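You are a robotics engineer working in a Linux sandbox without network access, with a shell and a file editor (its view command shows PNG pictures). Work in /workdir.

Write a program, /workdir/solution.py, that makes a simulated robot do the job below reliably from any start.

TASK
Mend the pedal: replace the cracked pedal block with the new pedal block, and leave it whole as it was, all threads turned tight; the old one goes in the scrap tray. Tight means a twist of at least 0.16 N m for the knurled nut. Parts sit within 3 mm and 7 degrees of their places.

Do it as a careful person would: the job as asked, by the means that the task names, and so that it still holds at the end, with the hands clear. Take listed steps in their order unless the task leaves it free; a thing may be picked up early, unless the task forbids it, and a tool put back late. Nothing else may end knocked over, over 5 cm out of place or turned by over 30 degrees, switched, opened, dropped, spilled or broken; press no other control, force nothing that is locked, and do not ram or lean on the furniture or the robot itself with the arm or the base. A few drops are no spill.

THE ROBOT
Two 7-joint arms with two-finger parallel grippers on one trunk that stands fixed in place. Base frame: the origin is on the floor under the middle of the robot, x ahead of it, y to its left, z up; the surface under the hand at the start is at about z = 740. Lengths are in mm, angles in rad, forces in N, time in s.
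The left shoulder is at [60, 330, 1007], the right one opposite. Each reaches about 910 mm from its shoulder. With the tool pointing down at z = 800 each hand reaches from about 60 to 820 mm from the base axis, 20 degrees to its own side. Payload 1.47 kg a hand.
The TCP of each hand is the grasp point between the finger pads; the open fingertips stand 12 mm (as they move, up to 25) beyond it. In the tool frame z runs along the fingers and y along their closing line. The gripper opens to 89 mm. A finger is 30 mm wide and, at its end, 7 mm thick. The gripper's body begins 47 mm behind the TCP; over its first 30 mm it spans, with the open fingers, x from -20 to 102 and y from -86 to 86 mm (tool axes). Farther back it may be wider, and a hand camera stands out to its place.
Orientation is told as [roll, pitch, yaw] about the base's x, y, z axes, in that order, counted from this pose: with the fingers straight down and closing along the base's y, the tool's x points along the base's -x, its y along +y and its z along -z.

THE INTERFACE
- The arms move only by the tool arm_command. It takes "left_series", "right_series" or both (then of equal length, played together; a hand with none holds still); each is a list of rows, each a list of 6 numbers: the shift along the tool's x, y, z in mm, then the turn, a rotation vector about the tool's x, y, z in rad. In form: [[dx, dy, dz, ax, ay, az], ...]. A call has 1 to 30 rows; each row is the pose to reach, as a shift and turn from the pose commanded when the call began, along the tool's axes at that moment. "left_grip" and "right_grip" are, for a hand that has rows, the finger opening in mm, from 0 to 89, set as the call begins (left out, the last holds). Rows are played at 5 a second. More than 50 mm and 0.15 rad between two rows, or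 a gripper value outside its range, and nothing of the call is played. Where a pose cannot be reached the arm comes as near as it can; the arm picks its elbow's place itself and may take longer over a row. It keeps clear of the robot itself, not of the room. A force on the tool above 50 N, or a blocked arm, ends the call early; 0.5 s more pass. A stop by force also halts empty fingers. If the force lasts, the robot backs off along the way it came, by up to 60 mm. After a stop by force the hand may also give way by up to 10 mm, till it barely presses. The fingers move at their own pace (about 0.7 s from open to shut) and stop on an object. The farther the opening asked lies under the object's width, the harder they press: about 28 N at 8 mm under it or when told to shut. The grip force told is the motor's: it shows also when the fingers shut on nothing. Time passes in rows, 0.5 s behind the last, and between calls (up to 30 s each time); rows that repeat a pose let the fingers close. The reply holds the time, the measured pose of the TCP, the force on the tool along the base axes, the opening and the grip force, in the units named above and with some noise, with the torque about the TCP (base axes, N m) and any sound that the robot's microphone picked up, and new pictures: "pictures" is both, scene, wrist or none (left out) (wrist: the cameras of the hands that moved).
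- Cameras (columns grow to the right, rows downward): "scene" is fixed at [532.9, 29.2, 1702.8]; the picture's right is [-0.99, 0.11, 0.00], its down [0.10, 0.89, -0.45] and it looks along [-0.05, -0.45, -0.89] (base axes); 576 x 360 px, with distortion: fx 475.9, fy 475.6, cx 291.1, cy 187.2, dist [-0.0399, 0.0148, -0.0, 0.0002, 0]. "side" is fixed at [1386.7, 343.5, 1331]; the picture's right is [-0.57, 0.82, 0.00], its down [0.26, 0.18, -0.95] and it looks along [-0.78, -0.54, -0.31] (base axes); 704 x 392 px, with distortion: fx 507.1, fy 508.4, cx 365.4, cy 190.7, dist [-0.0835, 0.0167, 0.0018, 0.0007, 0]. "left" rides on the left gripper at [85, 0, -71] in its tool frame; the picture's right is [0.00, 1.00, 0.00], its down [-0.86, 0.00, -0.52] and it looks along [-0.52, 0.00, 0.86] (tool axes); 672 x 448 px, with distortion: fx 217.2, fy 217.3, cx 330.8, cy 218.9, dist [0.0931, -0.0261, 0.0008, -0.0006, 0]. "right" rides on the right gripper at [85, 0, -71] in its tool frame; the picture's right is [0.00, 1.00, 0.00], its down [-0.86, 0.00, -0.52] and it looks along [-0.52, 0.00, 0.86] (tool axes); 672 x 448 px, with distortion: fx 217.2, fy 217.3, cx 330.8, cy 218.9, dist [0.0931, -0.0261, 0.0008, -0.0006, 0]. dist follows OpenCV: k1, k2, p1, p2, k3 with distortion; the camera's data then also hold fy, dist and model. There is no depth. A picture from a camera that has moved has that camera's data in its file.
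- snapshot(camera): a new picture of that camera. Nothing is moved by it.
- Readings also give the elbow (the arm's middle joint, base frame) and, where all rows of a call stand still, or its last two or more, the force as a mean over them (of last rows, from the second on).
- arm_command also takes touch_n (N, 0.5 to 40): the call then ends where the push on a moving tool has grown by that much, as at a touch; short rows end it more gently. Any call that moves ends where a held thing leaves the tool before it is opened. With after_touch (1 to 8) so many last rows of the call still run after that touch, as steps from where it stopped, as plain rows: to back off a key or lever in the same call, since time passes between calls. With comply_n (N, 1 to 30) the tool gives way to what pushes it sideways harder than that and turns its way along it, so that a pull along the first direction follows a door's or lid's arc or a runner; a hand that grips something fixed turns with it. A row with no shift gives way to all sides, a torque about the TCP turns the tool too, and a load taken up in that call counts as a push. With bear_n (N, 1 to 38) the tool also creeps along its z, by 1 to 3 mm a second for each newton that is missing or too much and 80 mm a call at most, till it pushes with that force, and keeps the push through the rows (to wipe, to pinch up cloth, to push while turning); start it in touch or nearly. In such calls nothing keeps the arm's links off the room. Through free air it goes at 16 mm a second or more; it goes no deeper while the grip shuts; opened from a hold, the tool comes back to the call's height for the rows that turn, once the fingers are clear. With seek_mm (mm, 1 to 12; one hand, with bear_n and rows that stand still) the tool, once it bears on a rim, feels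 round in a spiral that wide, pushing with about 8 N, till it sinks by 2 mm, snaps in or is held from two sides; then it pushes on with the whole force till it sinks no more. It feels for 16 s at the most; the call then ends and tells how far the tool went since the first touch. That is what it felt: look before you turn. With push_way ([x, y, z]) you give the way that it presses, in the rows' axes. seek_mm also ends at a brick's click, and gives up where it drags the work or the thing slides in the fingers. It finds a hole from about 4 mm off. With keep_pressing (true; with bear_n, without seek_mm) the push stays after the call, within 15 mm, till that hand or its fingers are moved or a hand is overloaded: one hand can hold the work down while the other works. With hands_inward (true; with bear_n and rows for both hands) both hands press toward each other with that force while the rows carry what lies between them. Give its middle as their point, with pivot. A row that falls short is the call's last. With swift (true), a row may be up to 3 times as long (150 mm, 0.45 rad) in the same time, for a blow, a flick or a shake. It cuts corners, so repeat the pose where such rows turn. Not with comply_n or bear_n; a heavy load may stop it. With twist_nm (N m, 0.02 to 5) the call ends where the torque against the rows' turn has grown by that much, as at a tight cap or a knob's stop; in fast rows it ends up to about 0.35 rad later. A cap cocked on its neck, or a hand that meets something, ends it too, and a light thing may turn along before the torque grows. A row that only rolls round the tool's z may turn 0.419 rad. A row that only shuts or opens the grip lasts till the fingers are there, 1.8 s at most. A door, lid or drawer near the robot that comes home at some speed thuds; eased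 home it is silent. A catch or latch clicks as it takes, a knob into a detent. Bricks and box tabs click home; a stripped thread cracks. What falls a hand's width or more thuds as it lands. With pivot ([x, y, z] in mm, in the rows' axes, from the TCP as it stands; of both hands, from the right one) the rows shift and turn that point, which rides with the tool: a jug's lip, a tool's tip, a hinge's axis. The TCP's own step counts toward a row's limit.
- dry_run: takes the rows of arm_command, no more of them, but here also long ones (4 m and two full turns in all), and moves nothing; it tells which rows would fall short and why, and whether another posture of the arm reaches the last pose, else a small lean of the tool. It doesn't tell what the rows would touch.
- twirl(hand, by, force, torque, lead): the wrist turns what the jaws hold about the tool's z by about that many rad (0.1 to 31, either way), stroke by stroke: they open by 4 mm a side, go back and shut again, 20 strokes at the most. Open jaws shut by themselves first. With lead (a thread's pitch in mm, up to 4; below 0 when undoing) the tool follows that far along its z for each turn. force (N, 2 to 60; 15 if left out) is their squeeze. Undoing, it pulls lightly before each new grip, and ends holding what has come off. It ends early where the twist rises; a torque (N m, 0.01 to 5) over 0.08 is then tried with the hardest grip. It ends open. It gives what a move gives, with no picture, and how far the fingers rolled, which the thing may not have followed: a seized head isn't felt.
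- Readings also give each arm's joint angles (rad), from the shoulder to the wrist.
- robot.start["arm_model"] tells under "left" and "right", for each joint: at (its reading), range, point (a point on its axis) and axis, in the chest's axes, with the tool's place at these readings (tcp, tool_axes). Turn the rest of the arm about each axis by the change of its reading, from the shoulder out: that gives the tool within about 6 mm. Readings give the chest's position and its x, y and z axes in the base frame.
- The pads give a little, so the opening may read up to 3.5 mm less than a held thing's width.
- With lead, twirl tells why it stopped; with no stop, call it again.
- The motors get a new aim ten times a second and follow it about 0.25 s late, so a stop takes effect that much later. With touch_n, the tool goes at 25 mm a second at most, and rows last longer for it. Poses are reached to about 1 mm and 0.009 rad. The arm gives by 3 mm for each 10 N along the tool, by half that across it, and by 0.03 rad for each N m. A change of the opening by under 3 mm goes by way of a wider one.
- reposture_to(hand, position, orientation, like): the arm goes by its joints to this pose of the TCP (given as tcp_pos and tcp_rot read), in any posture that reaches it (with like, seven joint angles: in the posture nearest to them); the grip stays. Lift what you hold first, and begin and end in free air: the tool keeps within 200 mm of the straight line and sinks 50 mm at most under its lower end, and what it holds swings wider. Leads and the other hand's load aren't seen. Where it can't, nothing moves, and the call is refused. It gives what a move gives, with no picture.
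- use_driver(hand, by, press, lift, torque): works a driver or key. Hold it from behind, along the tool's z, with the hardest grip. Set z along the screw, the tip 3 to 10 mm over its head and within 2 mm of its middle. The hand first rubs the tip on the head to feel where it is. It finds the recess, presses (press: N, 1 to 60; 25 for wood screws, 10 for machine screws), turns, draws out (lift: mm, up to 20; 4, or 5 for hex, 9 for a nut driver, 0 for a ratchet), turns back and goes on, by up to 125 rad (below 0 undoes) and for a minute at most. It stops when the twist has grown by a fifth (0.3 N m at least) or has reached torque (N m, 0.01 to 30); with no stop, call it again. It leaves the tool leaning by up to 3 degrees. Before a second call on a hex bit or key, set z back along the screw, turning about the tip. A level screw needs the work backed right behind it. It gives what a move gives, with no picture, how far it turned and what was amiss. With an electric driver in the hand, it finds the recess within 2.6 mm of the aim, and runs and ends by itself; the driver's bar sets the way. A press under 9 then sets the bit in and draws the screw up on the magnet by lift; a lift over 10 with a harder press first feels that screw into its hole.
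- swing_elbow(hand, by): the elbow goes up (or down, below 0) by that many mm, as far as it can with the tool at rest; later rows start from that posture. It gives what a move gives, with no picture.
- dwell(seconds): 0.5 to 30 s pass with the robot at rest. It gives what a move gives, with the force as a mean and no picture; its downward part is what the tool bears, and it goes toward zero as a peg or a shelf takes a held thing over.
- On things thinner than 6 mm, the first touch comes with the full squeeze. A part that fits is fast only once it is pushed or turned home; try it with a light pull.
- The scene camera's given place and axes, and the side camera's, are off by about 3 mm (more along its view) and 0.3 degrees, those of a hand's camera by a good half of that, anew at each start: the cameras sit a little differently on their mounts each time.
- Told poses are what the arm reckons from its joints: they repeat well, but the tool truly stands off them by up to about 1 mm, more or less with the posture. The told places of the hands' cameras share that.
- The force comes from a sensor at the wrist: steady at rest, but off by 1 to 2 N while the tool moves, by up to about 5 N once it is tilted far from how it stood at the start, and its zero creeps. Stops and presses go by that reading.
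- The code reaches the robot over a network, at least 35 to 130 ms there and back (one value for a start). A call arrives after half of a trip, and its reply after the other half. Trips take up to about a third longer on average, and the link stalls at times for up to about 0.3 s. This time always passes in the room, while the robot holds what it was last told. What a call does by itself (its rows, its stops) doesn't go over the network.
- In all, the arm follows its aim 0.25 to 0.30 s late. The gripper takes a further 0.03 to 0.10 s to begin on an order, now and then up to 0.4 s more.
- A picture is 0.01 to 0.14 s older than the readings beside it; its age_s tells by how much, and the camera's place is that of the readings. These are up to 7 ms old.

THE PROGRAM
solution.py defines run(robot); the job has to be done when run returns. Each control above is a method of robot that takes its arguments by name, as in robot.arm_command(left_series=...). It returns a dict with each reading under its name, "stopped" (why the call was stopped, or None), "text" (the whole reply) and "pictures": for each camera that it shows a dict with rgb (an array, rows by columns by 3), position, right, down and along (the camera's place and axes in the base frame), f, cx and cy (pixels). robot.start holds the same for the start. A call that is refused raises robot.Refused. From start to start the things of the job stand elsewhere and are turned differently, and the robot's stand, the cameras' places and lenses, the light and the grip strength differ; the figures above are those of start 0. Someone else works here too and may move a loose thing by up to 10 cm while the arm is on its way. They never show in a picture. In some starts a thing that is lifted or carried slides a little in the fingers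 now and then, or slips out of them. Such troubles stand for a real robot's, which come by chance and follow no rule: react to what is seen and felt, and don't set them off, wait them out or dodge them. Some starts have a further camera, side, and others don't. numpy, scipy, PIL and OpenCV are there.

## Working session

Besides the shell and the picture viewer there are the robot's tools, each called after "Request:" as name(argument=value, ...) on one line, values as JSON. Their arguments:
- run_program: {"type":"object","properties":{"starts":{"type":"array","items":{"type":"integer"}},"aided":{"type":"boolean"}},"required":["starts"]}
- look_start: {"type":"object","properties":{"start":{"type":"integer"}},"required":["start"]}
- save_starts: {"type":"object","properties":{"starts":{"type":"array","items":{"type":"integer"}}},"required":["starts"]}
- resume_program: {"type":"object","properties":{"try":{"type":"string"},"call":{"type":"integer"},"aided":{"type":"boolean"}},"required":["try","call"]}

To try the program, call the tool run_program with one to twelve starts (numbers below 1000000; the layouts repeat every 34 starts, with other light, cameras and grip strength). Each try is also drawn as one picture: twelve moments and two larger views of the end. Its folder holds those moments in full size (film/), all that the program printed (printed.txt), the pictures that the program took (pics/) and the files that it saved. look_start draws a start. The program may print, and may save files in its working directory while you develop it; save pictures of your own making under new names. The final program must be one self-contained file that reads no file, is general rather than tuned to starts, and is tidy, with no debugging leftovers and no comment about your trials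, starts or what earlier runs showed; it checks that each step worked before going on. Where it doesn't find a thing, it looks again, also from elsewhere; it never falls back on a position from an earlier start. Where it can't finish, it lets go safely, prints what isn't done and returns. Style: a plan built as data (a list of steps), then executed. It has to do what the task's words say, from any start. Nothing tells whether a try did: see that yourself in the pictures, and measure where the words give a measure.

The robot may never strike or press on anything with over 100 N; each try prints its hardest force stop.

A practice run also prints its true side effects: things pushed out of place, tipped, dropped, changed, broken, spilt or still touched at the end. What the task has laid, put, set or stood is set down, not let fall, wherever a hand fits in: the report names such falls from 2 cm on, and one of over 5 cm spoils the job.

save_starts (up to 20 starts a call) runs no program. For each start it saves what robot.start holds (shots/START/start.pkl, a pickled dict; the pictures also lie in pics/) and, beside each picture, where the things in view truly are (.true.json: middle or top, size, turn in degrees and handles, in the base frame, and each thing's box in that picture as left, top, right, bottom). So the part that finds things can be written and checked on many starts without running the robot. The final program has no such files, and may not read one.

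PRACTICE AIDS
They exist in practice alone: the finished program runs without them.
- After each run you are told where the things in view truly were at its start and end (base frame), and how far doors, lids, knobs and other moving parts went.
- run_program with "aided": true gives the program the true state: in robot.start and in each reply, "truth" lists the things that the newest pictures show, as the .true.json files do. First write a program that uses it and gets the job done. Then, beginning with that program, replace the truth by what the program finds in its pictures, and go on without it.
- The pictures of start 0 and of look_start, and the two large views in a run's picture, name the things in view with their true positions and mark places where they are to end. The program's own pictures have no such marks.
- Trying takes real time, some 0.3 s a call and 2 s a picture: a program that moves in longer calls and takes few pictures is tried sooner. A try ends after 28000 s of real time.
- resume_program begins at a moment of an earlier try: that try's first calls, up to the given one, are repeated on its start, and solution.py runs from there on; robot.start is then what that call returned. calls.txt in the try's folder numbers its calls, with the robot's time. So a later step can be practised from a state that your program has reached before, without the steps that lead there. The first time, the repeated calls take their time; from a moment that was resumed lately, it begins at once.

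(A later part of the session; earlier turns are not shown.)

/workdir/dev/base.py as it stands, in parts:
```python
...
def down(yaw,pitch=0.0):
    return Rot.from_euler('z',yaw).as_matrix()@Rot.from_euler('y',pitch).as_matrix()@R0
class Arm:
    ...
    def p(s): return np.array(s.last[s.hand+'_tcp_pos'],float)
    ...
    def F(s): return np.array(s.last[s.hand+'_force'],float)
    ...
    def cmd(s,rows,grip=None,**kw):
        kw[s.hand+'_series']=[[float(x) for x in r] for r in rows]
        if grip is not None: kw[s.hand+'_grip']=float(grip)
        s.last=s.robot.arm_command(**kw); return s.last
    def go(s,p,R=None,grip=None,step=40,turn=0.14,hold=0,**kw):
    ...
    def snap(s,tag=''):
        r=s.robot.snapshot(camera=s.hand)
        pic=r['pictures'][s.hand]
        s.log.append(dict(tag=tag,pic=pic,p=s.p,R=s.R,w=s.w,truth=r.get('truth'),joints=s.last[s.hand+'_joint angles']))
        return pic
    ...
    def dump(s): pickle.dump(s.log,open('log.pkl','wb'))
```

View /workdir/dev/a.png

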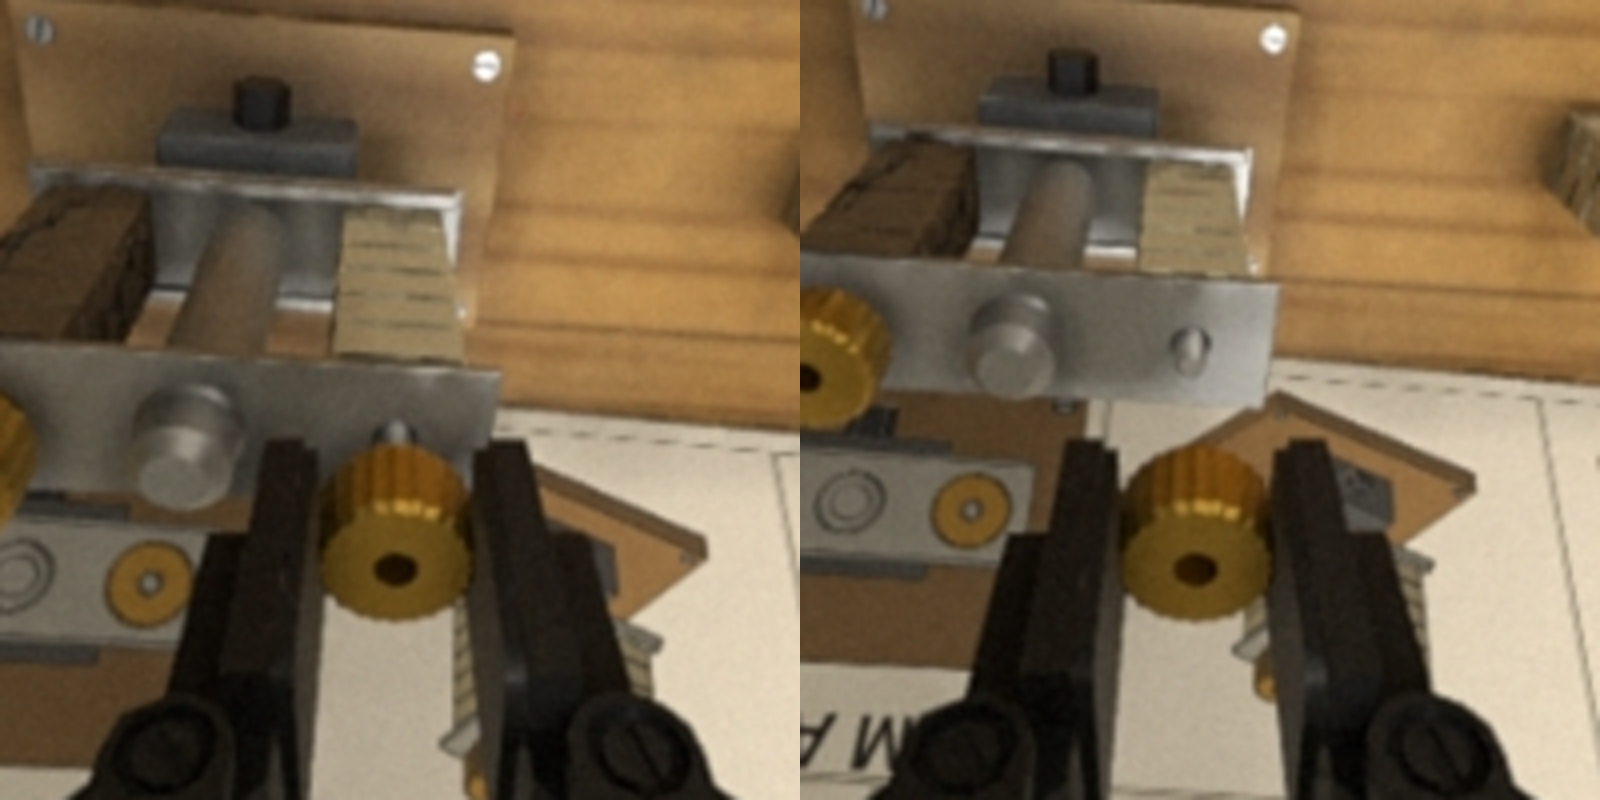

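```bash
cd /workdir; cat > dev/ex1.py <<'E'
def nuts(a):
    a.snap('n')
    print('   ',[(t['centre'],t['yaw'],t['tilt']) for t in a.log[-1]['truth'] if 'knurled' in t['name']])
def say(a,tag):
    l=a.last;h=a.hand
    print(f"[{tag}] t={l['t']} p={l[h+'_tcp_pos']} r={l[h+'_tcp_rot']} F={l[h+'_force']} Fm={l.get(h+'_mean force')} T={l[h+'_wrist_torque']} w={a.w} gf={l[h+'_finger_force']} q3={l[h+'_joint angles'][2]} q7={l[h+'_joint angles'][6]} stop={l['stopped']}")
def roll(a,ang,step=0.41,pre=0,dz=0,hold=0,**kw):
    n=int(np.ceil(abs(ang)/step))
    rows=[[0]*6]*pre+[[0,0,0,0,0,-ang*(i+1)/n] for i in range(n)]
    if dz or hold: rows+=[[0,0,-dz,0,0,-ang]]*(1+hold)
    return a.cmd(rows,**kw)
def run(robot):
    b=Arm(robot,'right')
    b.go([280,-330,1160]); 
    a=Arm(robot,'left'); a.last=b.last
    P=np.array([558.6,77.8,0.]); u=np.array([1,1,0])/2**.5; v=np.array([-1,1,0])/2**.5; Z=np.array([0,0,1.])
    D=np.radians
    N=P+u*33
    a.go(N+Z*930,down(D(10)),grip=32,hold=1); say(a,'above')
    try:
        print(robot.dry_run(left_series=[[0,0,0.1,0,0,0.4]])['text'])
        a.cmd([[0,0,0.1,0,0,0.4],[0,0,0.2,0,0,0]]); say(a,'roll with shift')
    except robot.Refused as e: print('refused',e)
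    a.go(N+Z*897,down(D(10)),hold=1); say(a,'at')
    a.go(N+Z*897,down(D(10))); say(a,'at')
    for g in (19,14,8,2,0,14):
        a.cmd([[0]*6],grip=g); say(a,f'grip {g}')
    for k in range(3):
        roll(a,0.04); say(a,'loosen')
    roll(a,1.0,step=0.2); say(a,'loosen'); nuts(a)
    tot=1.12
    a.cmd([[0]*6],grip=30); say(a,'open')
    a.go(N+Z*904,down(D(-10))); say(a,'up')
    for k in range(10):
        a.cmd([[0]*6],grip=16); say(a,'grip')
        roll(a,5.2,dz=2.0,hold=2); say(a,'stroke'); tot+=5.2
        if a.F[2]>-1.5: print('free',tot); nuts(a); break
        a.cmd([[0]*6]+[[0,0,2.0,0,0,0]]+[[0,0,2.0,0,0,0.4*(i+1)] for i in range(13)],grip=30); say(a,'back')
    a.cmd([[0,0,-15,0,0,0]]); say(a,'lift'); nuts(a)
    a.dump()
E
cat dev/base.py dev/ex1.py > solution.py
```

```text
(no output)
```

Request:
run_program(starts=[5], aided=true)

```text
start 5: the program ran to its end; ended at 37 s after 27 calls; force stops 0; side effects: none; picture: runs/007_start5/film.png
truly, at the start (base frame, mm): pedal block middle [582.0, 101.0, 826.0], turned -135.0 degrees; pedal block middle [667.0, 193.0, 776.0], turned -137.0 degrees; pedal barrel middle [559.0, 78.0, 825.0], turned -135.0 degrees; pedal end plate middle [559.0, 78.0, 870.0], turned -135.0 degrees; knurled nut middle [582.0, 101.0, 874.0], turned -135.0 degrees; knurled nut middle [535.0, 54.0, 874.0], turned -135.0 degrees; cracked pedal block middle [535.0, 54.0, 826.0], turned -135.0 degrees; scrap tray top [385.0, 0.0, 744.0], turned -134.0 degrees; scrap tray middle [385.0, 0.0, 755.0], turned -134.0 degrees; leaflet middle [721.0, 0.0, 873.0], turned -137.0 degrees
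truly, at the end (base frame, mm): pedal block middle [582.0, 101.0, 826.0], turned -135.0 degrees; pedal block middle [667.0, 193.0, 776.0], turned -137.0 degrees; pedal barrel middle [559.0, 78.0, 825.0], turned -135.0 degrees; pedal end plate middle [559.0, 78.0, 870.0], turned -135.0 degrees; knurled nut middle [582.0, 101.0, 876.0], turned 164.0 degrees; knurled nut middle [535.0, 54.0, 874.0], turned -135.0 degrees; cracked pedal block middle [535.0, 54.0, 826.0], turned -135.0 degrees; scrap tray top [385.0, 0.0, 744.0], turned -134.0 degrees; leaflet middle [721.0, 0.0, 873.0], turned -137.0 degrees; scrap tray middle [385.0, 0.0, 755.0], turned -134.0 degrees; rubber pad middle [776.0, 310.0, 755.0], turned -135.0 degrees; saddle washer middle [732.0, 354.0, 758.0], turned -135.0 degrees; nose spacer middle [866.0, 221.0, 771.0], turned -135.0 degrees; saddle wing nut middle [687.0, 399.0, 760.0], turned -45.0 degrees; spring cup middle [866.0, 310.0, 754.0], turned -135.0 degrees; coil spring middle [911.0, 266.0, 769.0], turned -135.0 degrees
] w=22.5 gf=27.6 q3=-2.005 q7=-2.117 stop=None
[grip 14] t=12.4 p=[582.1, 101.2, 897.6] r=[0.0, 0.002, 0.176] F=[0.3, 0.1, -0.1] Fm=[0.2, 0.17, -0.01] T=[-0.01, 0.03, -0.01] w=22.5 gf=27.1 q3=-2.005 q7=-2.117 stop=None
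[loosen] t=13.2 p=[582.1, 101.2, 897.6] r=[0.0, 0.002, 0.209] F=[0.3, 0.2, 0.0] Fm=None T=[-0.04, 0.02, -0.02] w=22.5 gf=27.2 q3=-2.009 q7=-2.086 stop=None
[loosen] t=14.0 p=[582.0, 101.2, 897.6] r=[0.0, -0.004, 0.255] F=[-0.2, 0.3, 0.1] Fm=None T=[-0.01, -0.01, -0.05] w=22.5 gf=27.2 q3=-2.012 q7=-2.04 stop=None
[loosen] t=14.8 p=[582.0, 101.2, 897.6] r=[0.0, -0.004, 0.293] F=[0.0, 0.2, 0.2] Fm=None T=[-0.04, 0.01, -0.02] w=22.5 gf=26.5 q3=-2.018 q7=-2.004 stop=None
[loosen] t=16.5 p=[581.9, 101.4, 897.7] r=[0.0, 0.0, 1.299] F=[-0.4, 0.2, 0.2] Fm=None T=[-0.01, 0.03, 0.01] w=22.5 gf=26.6 q3=-2.183 q7=-1.086 stop=None
    [([582.0, 101.0, 874.0], -71.0, 0), ([535.0, 54.0, 874.0], -135.0, 0)]
[open] t=17.6 p=[581.9, 101.4, 897.7] r=[0.0, 0.0, 1.297] F=[0.0, 0.1, 0.0] Fm=[0.01, 0.12, 0.04] T=[-0.01, 0.0, 0.0] w=30.4 gf=0.1 q3=-2.183 q7=-1.087 stop=None
[up] t=20.4 p=[581.7, 100.4, 903.3] r=[-0.002, -0.003, -0.178] F=[0.1, -0.1, 0.0] Fm=None T=[0.01, 0.03, 0.01] w=30.4 gf=0.1 q3=-1.95 q7=-2.449 stop=None
[grip] t=22.0 p=[581.3, 101.1, 903.2] r=[-0.002, -0.003, -0.178] F=[-0.1, 0.0, -0.1] Fm=[0.04, -0.2, -0.1] T=[-0.01, -0.01, -0.01] w=22.5 gf=26.6 q3=-1.948 q7=-2.449 stop=None
[stroke] t=25.8 p=[581.7, 101.3, 904.1] r=[-0.002, -0.001, -1.265] F=[0.9, -0.9, -4.8] Fm=[0.95, -0.89, -3.4] T=[-0.05, -0.03, 0.02] w=22.5 gf=26.9 q3=-2.25 q7=2.594 stop=None
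[back] t=30.1 p=[582.1, 101.3, 903.9] r=[0.0, -0.002, -0.176] F=[0.3, 0.5, -0.2] Fm=None T=[-0.06, 0.03, 0.0] w=30.4 gf=0.0 q3=-1.58 q7=-2.269 stop=None
[grip] t=31.8 p=[582.1, 100.9, 903.8] r=[0.002, -0.002, -0.176] F=[0.1, 0.1, 0.3] Fm=[0.21, 0.09, 0.66] T=[-0.02, -0.03, 0.0] w=22.5 gf=27.4 q3=-1.581 q7=-2.267 stop=None
[stroke] t=35.6 p=[582.1, 100.6, 904.5] r=[0.002, -0.004, -1.253] F=[2.3, -2.4, -1.4] Fm=[2.37, -2.42, -1.43] T=[-0.11, -0.06, -0.01] w=22.5 gf=26.3 q3=-2.241 q7=2.611 stop=None
free 11.52
    [([582.0, 101.0, 876.0], 165.0, 0), ([535.0, 54.0, 874.0], -135.0, 0)]
[lift] t=37.0 p=[581.8, 100.9, 922.2] r=[0.0, -0.003, -1.255] F=[0.0, 0.3, 0.0] Fm=None T=[-0.05, 0.01, 0.0] w=15.5 gf=0.0 q3=-2.222 q7=2.599 stop=stopped in row 1 (left hand): the held thing left the tool; the commanded pose is now the measured one
    [([582.0, 101.0, 876.0], 164.0, 0), ([535.0, 54.0, 874.0], -135.0, 0)]
```

```bash
cd /workdir; cat $(ls -d runs/* | tail -1)/printed.txt | cut -c1-230
```

```text
[above] t=4.0 p=[581.9, 101.0, 930.5] r=[0.002, 0.002, 0.169] F=[0.1, 0.1, 0.2] Fm=None T=[-0.02, 0.01, 0.01] w=31.9 gf=0.1 q3=-1.974 q7=-2.149 stop=None
every row is in reach
[roll with shift] t=5.1 p=[581.7, 101.3, 930.1] r=[0.0, 0.0, 0.173] F=[0.1, 0.4, -0.2] Fm=None T=[-0.05, 0.02, 0.01] w=31.9 gf=0.1 q3=-1.979 q7=-2.149 stop=None
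[at] t=6.1 p=[582.4, 100.4, 896.6] r=[0.0, 0.002, 0.175] F=[0.1, 0.0, 0.0] Fm=None T=[0.0, 0.02, 0.02] w=31.9 gf=0.0 q3=-2.007 q7=-2.117 stop=None
[at] t=6.9 p=[582.0, 101.6, 897.6] r=[0.0, 0.002, 0.176] F=[0.0, 0.1, 0.0] Fm=None T=[-0.02, 0.0, 0.01] w=31.9 gf=0.1 q3=-2.004 q7=-2.117 stop=None
[grip 19] t=8.2 p=[582.1, 101.2, 897.5] r=[0.0, 0.002, 0.176] F=[0.1, -0.3, -0.1] Fm=[0.2, -0.21, -0.04] T=[0.04, 0.01, -0.01] w=22.5 gf=13.4 q3=-2.005 q7=-2.117 stop=None
[grip 14] t=9.2 p=[582.1, 101.2, 897.6] r=[0.0, 0.002, 0.176] F=[0.1, 0.1, 0.0] Fm=[0.14, -0.09, -0.06] T=[-0.04, 0.02, 0.0] w=22.5 gf=27.2 q3=-2.005 q7=-2.117 stop=None
[grip 8] t=10.0 p=[582.1, 101.2, 897.6] r=[0.0, 0.002, 0.176] F=[0.1, 0.1, 0.0] Fm=[0.17, 0.03, -0.02] T=[-0.03, 0.02, -0.01] w=22.5 gf=27.5 q3=-2.005 q7=-2.117 stop=None
[grip 2] t=10.8 p=[582.1, 101.2, 897.6] r=[0.0, 0.002, 0.176] F=[0.0, 0.3, -0.1] Fm=[0.19, 0.16, -0.04] T=[-0.01, 0.02, -0.01] w=22.5 gf=27.1 q3=-2.005 q7=-2.117 stop=None
[grip 0] t=11.6 p=[582.1, 101.2, 897.6] r=[0.0, 0.002, 0.176] F=[0.2, 0.1, -0.1] Fm=[0.22, 0.21, -0.04] T=[0.01, 0.03, -0.01] w=22.5 gf=27.6 q3=-2.005 q7=-2.117 stop=None
[grip 14] t=12.4 p=[582.1, 101.2, 897.6] r=[0.0, 0.002, 0.176] F=[0.3, 0.1, -0.1] Fm=[0.2, 0.17, -0.01] T=[-0.01, 0.03, -0.01] w=22.5 gf=27.1 q3=-2.005 q7=-2.117 stop=None
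[loosen] t=13.2 p=[582.1, 101.2, 897.6] r=[0.0, 0.002, 0.209] F=[0.3, 0.2, 0.0] Fm=None T=[-0.04, 0.02, -0.02] w=22.5 gf=27.2 q3=-2.009 q7=-2.086 stop=None
[loosen] t=14.0 p=[582.0, 101.2, 897.6] r=[0.0, -0.004, 0.255] F=[-0.2, 0.3, 0.1] Fm=None T=[-0.01, -0.01, -0.05] w=22.5 gf=27.2 q3=-2.012 q7=-2.04 stop=None
[loosen] t=14.8 p=[582.0, 101.2, 897.6] r=[0.0, -0.004, 0.293] F=[0.0, 0.2, 0.2] Fm=None T=[-0.04, 0.01, -0.02] w=22.5 gf=26.5 q3=-2.018 q7=-2.004 stop=None
[loosen] t=16.5 p=[581.9, 101.4, 897.7] r=[0.0, 0.0, 1.299] F=[-0.4, 0.2, 0.2] Fm=None T=[-0.01, 0.03, 0.01] w=22.5 gf=26.6 q3=-2.183 q7=-1.086 stop=None
    [([582.0, 101.0, 874.0], -71.0, 0), ([535.0, 54.0, 874.0], -135.0, 0)]
[open] t=17.6 p=[581.9, 101.4, 897.7] r=[0.0, 0.0, 1.297] F=[0.0, 0.1, 0.0] Fm=[0.01, 0.12, 0.04] T=[-0.01, 0.0, 0.0] w=30.4 gf=0.1 q3=-2.183 q7=-1.087 stop=None
[up] t=20.4 p=[581.7, 100.4, 903.3] r=[-0.002, -0.003, -0.178] F=[0.1, -0.1, 0.0] Fm=None T=[0.01, 0.03, 0.01] w=30.4 gf=0.1 q3=-1.95 q7=-2.449 stop=None
[grip] t=22.0 p=[581.3, 101.1, 903.2] r=[-0.002, -0.003, -0.178] F=[-0.1, 0.0, -0.1] Fm=[0.04, -0.2, -0.1] T=[-0.01, -0.01, -0.01] w=22.5 gf=26.6 q3=-1.948 q7=-2.449 stop=None
[stroke] t=25.8 p=[581.7, 101.3, 904.1] r=[-0.002, -0.001, -1.265] F=[0.9, -0.9, -4.8] Fm=[0.95, -0.89, -3.4] T=[-0.05, -0.03, 0.02] w=22.5 gf=26.9 q3=-2.25 q7=2.594 stop=None
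[back] t=30.1 p=[582.1, 101.3, 903.9] r=[0.0, -0.002, -0.176] F=[0.3, 0.5, -0.2] Fm=None T=[-0.06, 0.03, 0.0] w=30.4 gf=0.0 q3=-1.58 q7=-2.269 stop=None
[grip] t=31.8 p=[582.1, 100.9, 903.8] r=[0.002, -0.002, -0.176] F=[0.1, 0.1, 0.3] Fm=[0.21, 0.09, 0.66] T=[-0.02, -0.03, 0.0] w=22.5 gf=27.4 q3=-1.581 q7=-2.267 stop=None
[stroke] t=35.6 p=[582.1, 100.6, 904.5] r=[0.002, -0.004, -1.253] F=[2.3, -2.4, -1.4] Fm=[2.37, -2.42, -1.43] T=[-0.11, -0.06, -0.01] w=22.5 gf=26.3 q3=-2.241 q7=2.611 stop=None
free 11.52
    [([582.0, 101.0, 876.0], 165.0, 0), ([535.0, 54.0, 874.0], -135.0, 0)]
[lift] t=37.0 p=[581.8, 100.9, 922.2] r=[0.0, -0.003, -1.255] F=[0.0, 0.3, 0.0] Fm=None T=[-0.05, 0.01, 0.0] w=15.5 gf=0.0 q3=-2.222 q7=2.599 stop=stopped in row 1 (left hand): the held thing left the tool; the commanded pose is n
    [([582.0, 101.0, 876.0], 164.0, 0), ([535.0, 54.0, 874.0], -135.0, 0)]
```

```bash
cd /workdir; cat > dev/ex2.py <<'E'
Z=np.array([0,0,1.]); D=np.radians
def tr(a,tag,name):
    a.snap(tag)
    print('   ',tag,[(t['name'][:9],t['centre'],t['yaw'],t['tilt']) for t in a.log[-1]['truth'] if name in t['name']])
def say(a,tag):
    l=a.last;h=a.hand
    print(f"[{tag}] t={l['t']} p={l[h+'_tcp_pos']} r={l[h+'_tcp_rot']} F={l[h+'_force']} Fm={l.get(h+'_mean force')} T={l[h+'_wrist_torque']} w={a.w} gf={l[h+'_finger_force']} q3={l[h+'_joint angles'][2]} q7={l[h+'_joint angles'][6]} stop={l['stopped']}",{k:v for k,v in l.items() if k not in('text','pictures','truth','stopped','t') and not k.startswith(('left_','right_','chest'))})
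def roll(a,ang,step=0.41,pre=0,lead=0,dz=0,hold=0,**kw):
    n=int(np.ceil(abs(ang)/step))
    rows=[[0]*6]*pre+[[0,0,-lead*(i+1)/n,0,0,-ang*(i+1)/n] for i in range(n)]
    if dz or hold: rows+=[[0,0,-lead-dz,0,0,-ang]]*(1+hold)
    return a.cmd(rows,**kw)
def turn_to(a,yaw,**kw):
    q7=a.last[a.hand+'_joint angles'][6]
    d=(yaw-a.yaw+np.pi)%(2*np.pi)-np.pi
    d=min((d,d+2*np.pi,d-2*np.pi),key=lambda x:abs(q7+x))
    if abs(d)>0.2: roll(a,d,**kw)
def fine(a,p,R,n=2):
    for i in range(n):
        if np.linalg.norm((a.p-p)[:2])<0.3: break
        a.go(p,R)
def lower(a,z,step=2,f=3,**kw):
    d=a.p[2]-z; n=int(np.ceil(d/step))
    a.cmd([[0,0,d*(i+1)/n,0,0,0] for i in range(n)],touch_n=f,**kw)
def unscrew(a,N):
    turn_to(a,D(10)); a.go(N+Z*930,down(D(10)),grip=31)
    a.go(N+Z*897,down(D(10))); fine(a,N+Z*897,down(D(10)))
    a.cmd([[0]*6],grip=12); roll(a,1.2,step=0.2); say(a,'loosen'); tot=1.2
    a.cmd([[0]*6]*2+[[0,0,-6.5,0,0,0]]+[[0,0,-6.5,0,0,0.39*(i+1)] for i in range(3)],grip=30); say(a,'up')
    for k in range(12):
        late=tot>26
        roll(a,5.2,pre=1,lead=0.8,dz=2.5 if late else 0,hold=2 if late else 0,grip=12); tot+=5.2; say(a,f'stroke {tot:.1f}')
        if late and a.F[2]>-2: break
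        d=a.R.T@(N+Z*903.5-a.p)
        a.cmd([[0]*6]+[[*d,0,0,0]]+[[*d,0,0,0.4*(i+1)] for i in range(13)],grip=30); say(a,'back')
    a.cmd([[0,0,-10,0,0,0],[0,0,-20,0,0,0]]); say(a,'lift'); tr(a,'nut in hand','knurl')
def putdown(a,S,yaw,zc,openw,name):
    turn_to(a,yaw); R=down(yaw)
    a.go(S+Z*a.p[2],R); a.go(S+Z*(zc+6),R); say(a,'low'); tr(a,'low',name)
    lower(a,zc-6); say(a,'touch')
    a.cmd([[0]*6],grip=openw); tr(a,'released',name)
    a.go(S+Z*830,R); tr(a,'lies',name)
    a.go(S+Z*930,R); tr(a,'lies',name)
def pick(a,S,yaw,z,openw,name,up):
    turn_to(a,yaw); R=down(yaw)
    a.go(S+Z*a.p[2],R,grip=openw); tr(a,'far',name); a.go(S+Z*(z+45),R); tr(a,'near',name)
    a.go(S+Z*z,R); fine(a,S+Z*z,R); tr(a,'around',name); a.cmd([[0]*6],grip=0); say(a,'grip'); tr(a,'gripped',name)
    a.go(S+Z*(z+14),R,step=5,touch_n=8); say(a,'lift')
    a.go(S+Z*up,R,step=25); say(a,'lift'); tr(a,'held',name)
def screw(a,N):
    yaw=D(300); turn_to(a,yaw); R=down(yaw)
    a.go(N+Z*945,R); tr(a,'over stud','knurl'); a.go(N+Z*915,R); fine(a,N+Z*915,R); tr(a,'over stud','knurl')
    lower(a,895,step=1); say(a,'touch'); tr(a,'on stud','knurl')
    a.cmd([[0,0,1.0,0,0,0]]*3); say(a,'press')
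    roll(a,-5.2,step=0.3,lead=-0.8,hold=1); say(a,'first'); tr(a,'first','knurl')
    a.cmd([[0,0,-3.5,0,0,0]]*3); say(a,'pull')
    for k in range(10):
        d=a.R.T@(N+Z*903.5-a.p)
        a.cmd([[0]*6]+[[*d,0,0,0]]+[[*d,0,0,-0.4*(i+1)] for i in range(13)],grip=30); say(a,'back')
        roll(a,-5.2,pre=1,lead=-0.8,grip=18,twist_nm=0.07); say(a,'stroke')
        if a.last['stopped']: break
    tr(a,'seated','knurl')
    a.cmd([[0]*6],grip=31); a.cmd([[0,0,-6,0,0,0]]); turn_to(a,D(260)); a.go(N+Z*897,down(D(260))); a.cmd([[0]*6],grip=0)
    for k in range(12):
        roll(a,-0.04,hold=1); say(a,'tight')
        if a.last['left_wrist_torque'][2]>0.24: break
    tr(a,'tight','knurl')
    a.cmd([[0]*6],grip=31); a.go(N+Z*940)
def run(robot):
    b=Arm(robot,'right')
    b.go([280,-330,1160]); 
    a=Arm(robot,'left'); a.last=b.last
    try: job(a)
    finally: a.dump()
def job(a):
    P=np.array([558.6,77.8,0.]); u=np.array([1,1,0])/2**.5; v=np.array([-1,1,0])/2**.5
    N1=P+33*u; N2=P-33*u
    S1=P+70*u+150*v; S2=P+10*u+150*v; S3=P-60*u+150*v
    a.go(N1+Z*950,down(D(10)))
    unscrew(a,N1); a.go(N1+Z*930); putdown(a,S1,D(225),773,36,'knurl')
    a.go(N2+Z*930); unscrew(a,N2); a.go(N2+Z*930); putdown(a,S2,D(225),773,36,'knurl')
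    pick(a,P,D(135),892,28,'plate',940); putdown(a,S3,D(225),770,30,'plate')
    pick(a,N2,D(45),857,36,'block',960); putdown(a,np.array([385,0,0.]),D(45),811,40,'crack')
    B=[t for t in a.log[-1]['truth']+a.robot.start['truth'] if t['name']=='pedal block' and t['centre'][2]<800][0]
    pick(a,np.array([*B['centre'][:2],0]),D(B['yaw']+180),807,44,'pedal block',960)
    R=down(D(45)); turn_to(a,D(45)); a.go(N2+Z*960,R); tr(a,'over rod','pedal block'); a.go(N2+Z*946,R); fine(a,N2+Z*946,R); tr(a,'over rod','pedal block')
    lower(a,925,step=1.5); say(a,'rod'); tr(a,'rod','pedal block')
    if a.last['stopped']:
        a.cmd([[0]*6]*2,bear_n=6,seek_mm=4); say(a,'seek'); print(a.last['text'])
    lower(a,862,step=4,f=6); say(a,'down'); lower(a,850,step=2,f=6); say(a,'down'); tr(a,'down','pedal block')
    a.cmd([[0]*6],grip=36); a.go(N2+Z*935,R); tr(a,'placed','pedal block')
    pick(a,S3,D(225),770,28,'plate',935)
    R=down(D(135)); turn_to(a,D(135)); a.go(P+Z*935,R); tr(a,'over studs','plate'); a.go(P+Z*908,R); fine(a,P+Z*908,R); tr(a,'over studs','plate')
    lower(a,885,step=1); say(a,'plate'); tr(a,'plate down','plate')
    if a.p[2]>895:
        a.cmd([[0]*6]*2,bear_n=6,seek_mm=4); say(a,'seek'); print(a.last['text'])
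    a.cmd([[0]*6],grip=28); a.go(P+Z*935,R); tr(a,'placed','plate')
    pick(a,S2,D(225),773,36,'knurl',945); screw(a,N2)
    pick(a,S1,D(225),773,36,'knurl',945); screw(a,N1)
    a.go(P+Z*960); tr(a,'end','')
E
cat dev/base.py dev/ex2.py > solution.py
```

```text
(no output)
```

Request:
run_program(starts=[5], aided=true)

```text
start 5: the program crashed; ended at 464 s after 290 calls; force stops 0; side effects: none; picture: runs/008_start5/film.png
truly, at the start (base frame, mm): pedal block middle [582.0, 101.0, 826.0], turned -135.0 degrees; pedal block middle [667.0, 193.0, 776.0], turned -137.0 degrees; pedal barrel middle [559.0, 78.0, 825.0], turned -135.0 degrees; pedal end plate middle [559.0, 78.0, 870.0], turned -135.0 degrees; knurled nut middle [582.0, 101.0, 874.0], turned -135.0 degrees; knurled nut middle [535.0, 54.0, 874.0], turned -135.0 degrees; cracked pedal block middle [535.0, 54.0, 826.0], turned -135.0 degrees; scrap tray top [385.0, 0.0, 744.0], turned -134.0 degrees; scrap tray middle [385.0, 0.0, 755.0], turned -134.0 degrees; leaflet middle [721.0, 0.0, 873.0], turned -137.0 degrees
truly, at the end (base frame, mm): pedal block middle [582.0, 101.0, 826.0], turned -135.0 degrees; pedal block middle [535.0, 54.0, 826.0], turned -136.0 degrees; pedal barrel middle [559.0, 78.0, 825.0], turned -135.0 degrees; pedal end plate middle [559.0, 78.0, 870.0], turned -136.0 degrees; knurled nut middle [582.0, 101.0, 874.0], turned 31.0 degrees; knurled nut middle [535.0, 54.0, 874.0], turned -166.0 degrees; cracked pedal block middle [386.0, 0.0, 780.0], turned -135.0 degrees; scrap tray top [385.0, 0.0, 744.0], turned -134.0 degrees; leaflet middle [721.0, 0.0, 873.0], turned -137.0 degrees; scrap tray middle [385.0, 0.0, 755.0],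 turned -134.0 degrees; rubber pad middle [776.0, 310.0, 755.0], turned -135.0 degrees; saddle washer middle [732.0, 354.0, 758.0], turned -135.0 degrees; nose spacer middle [866.0, 221.0, 771.0], turned -135.0 degrees; saddle wing nut middle [687.0, 399.0, 760.0], turned -45.0 degrees; rubber pad middle [822.0, 355.0, 755.0], turned -135.0 degrees; spring cup middle [866.0, 310.0, 754.0], turned -135.0 degrees
oints allow a turn about the tool's z of": [4.712, -2.094]}
[tight] t=453.5 p=[582.4, 102.0, 897.0] r=[0.002, 0.004, -1.983] F=[2.3, -0.3, -0.1] Fm=[0.73, 0.24, 0.13] T=[0.05, 0.14, 0.08] w=22.5 gf=27.7 q3=-0.625 q7=1.37 stop=None {"left joints allow a turn about the tool's z of": [4.712, -2.094]}
[tight] t=454.8 p=[582.5, 102.2, 897.0] r=[0.001, 0.004, -2.025] F=[-0.7, 0.9, 0.6] Fm=[0.65, 0.24, -0.08] T=[-0.08, 0.03, 0.12] w=22.5 gf=27.9 q3=-0.616 q7=1.332 stop=None {"left joints allow a turn about the tool's z of": [4.712, -2.094]}
[tight] t=456.0 p=[582.2, 101.8, 896.9] r=[-0.002, 0.004, -2.068] F=[0.7, 0.7, -0.1] Fm=[0.33, 1.11, -0.04] T=[0.02, 0.16, 0.11] w=22.5 gf=28.3 q3=-0.607 q7=1.293 stop=None {"left joints allow a turn about the tool's z of": [4.538, -2.094]}
[tight] t=457.2 p=[582.1, 101.7, 896.9] r=[0.002, 0.002, -2.105] F=[0.3, 0.4, -0.3] Fm=[0.43, 0.38, -0.11] T=[-0.07, 0.09, 0.09] w=22.5 gf=28.5 q3=-0.6 q7=1.257 stop=None {"left joints allow a turn about the tool's z of": [4.538, -2.094]}
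[tight] t=458.4 p=[582.3, 101.8, 896.8] r=[0.002, 0.002, -2.148] F=[1.7, 0.4, -0.1] Fm=[0.81, 0.23, -0.18] T=[-0.02, 0.13, 0.07] w=22.5 gf=27.7 q3=-0.592 q7=1.216 stop=None {"left joints allow a turn about the tool's z of": [4.538, -2.269]}
[tight] t=459.6 p=[582.3, 101.8, 896.8] r=[0.002, 0.002, -2.187] F=[-0.2, 0.4, 0.3] Fm=[0.59, 0.0, -0.22] T=[-0.02, 0.16, 0.07] w=22.1 gf=28.1 q3=-0.585 q7=1.18 stop=None {"left joints allow a turn about the tool's z of": [4.538, -2.269]}
[tight] t=460.8 p=[582.4, 101.9, 896.8] r=[0.002, 0.002, -2.229] F=[1.8, 0.0, -0.3] Fm=[0.83, 0.21, -0.19] T=[-0.06, 0.04, 0.07] w=22.1 gf=28.1 q3=-0.576 q7=1.141 stop=None {"left joints allow a turn about the tool's z of": [4.363, -2.269]}
    tight [('knurled n', [582.0, 101.0, 874.0], 31.0, 0), ('knurled n', [535.0, 54.0, 874.0], -166.0, 0)]
Traceback (most recent call last):
  File "solution.py", line 113, in run
    try: job(a)
         ~~~^^^
  File "solution.py", line 140, in job
    a.go(P+Z*960); tr(a,'end','')
                   ~~^^^^^^^^^^^^
  File "solution.py", line 44, in tr
    print('   ',tag,[(t['name'][:9],t['centre'],t['yaw'],t['tilt']) for t in a.log[-1]['truth'] if name in t['name']])
                                    ~^^^^^^^^^^
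KeyError: 'centre'
```

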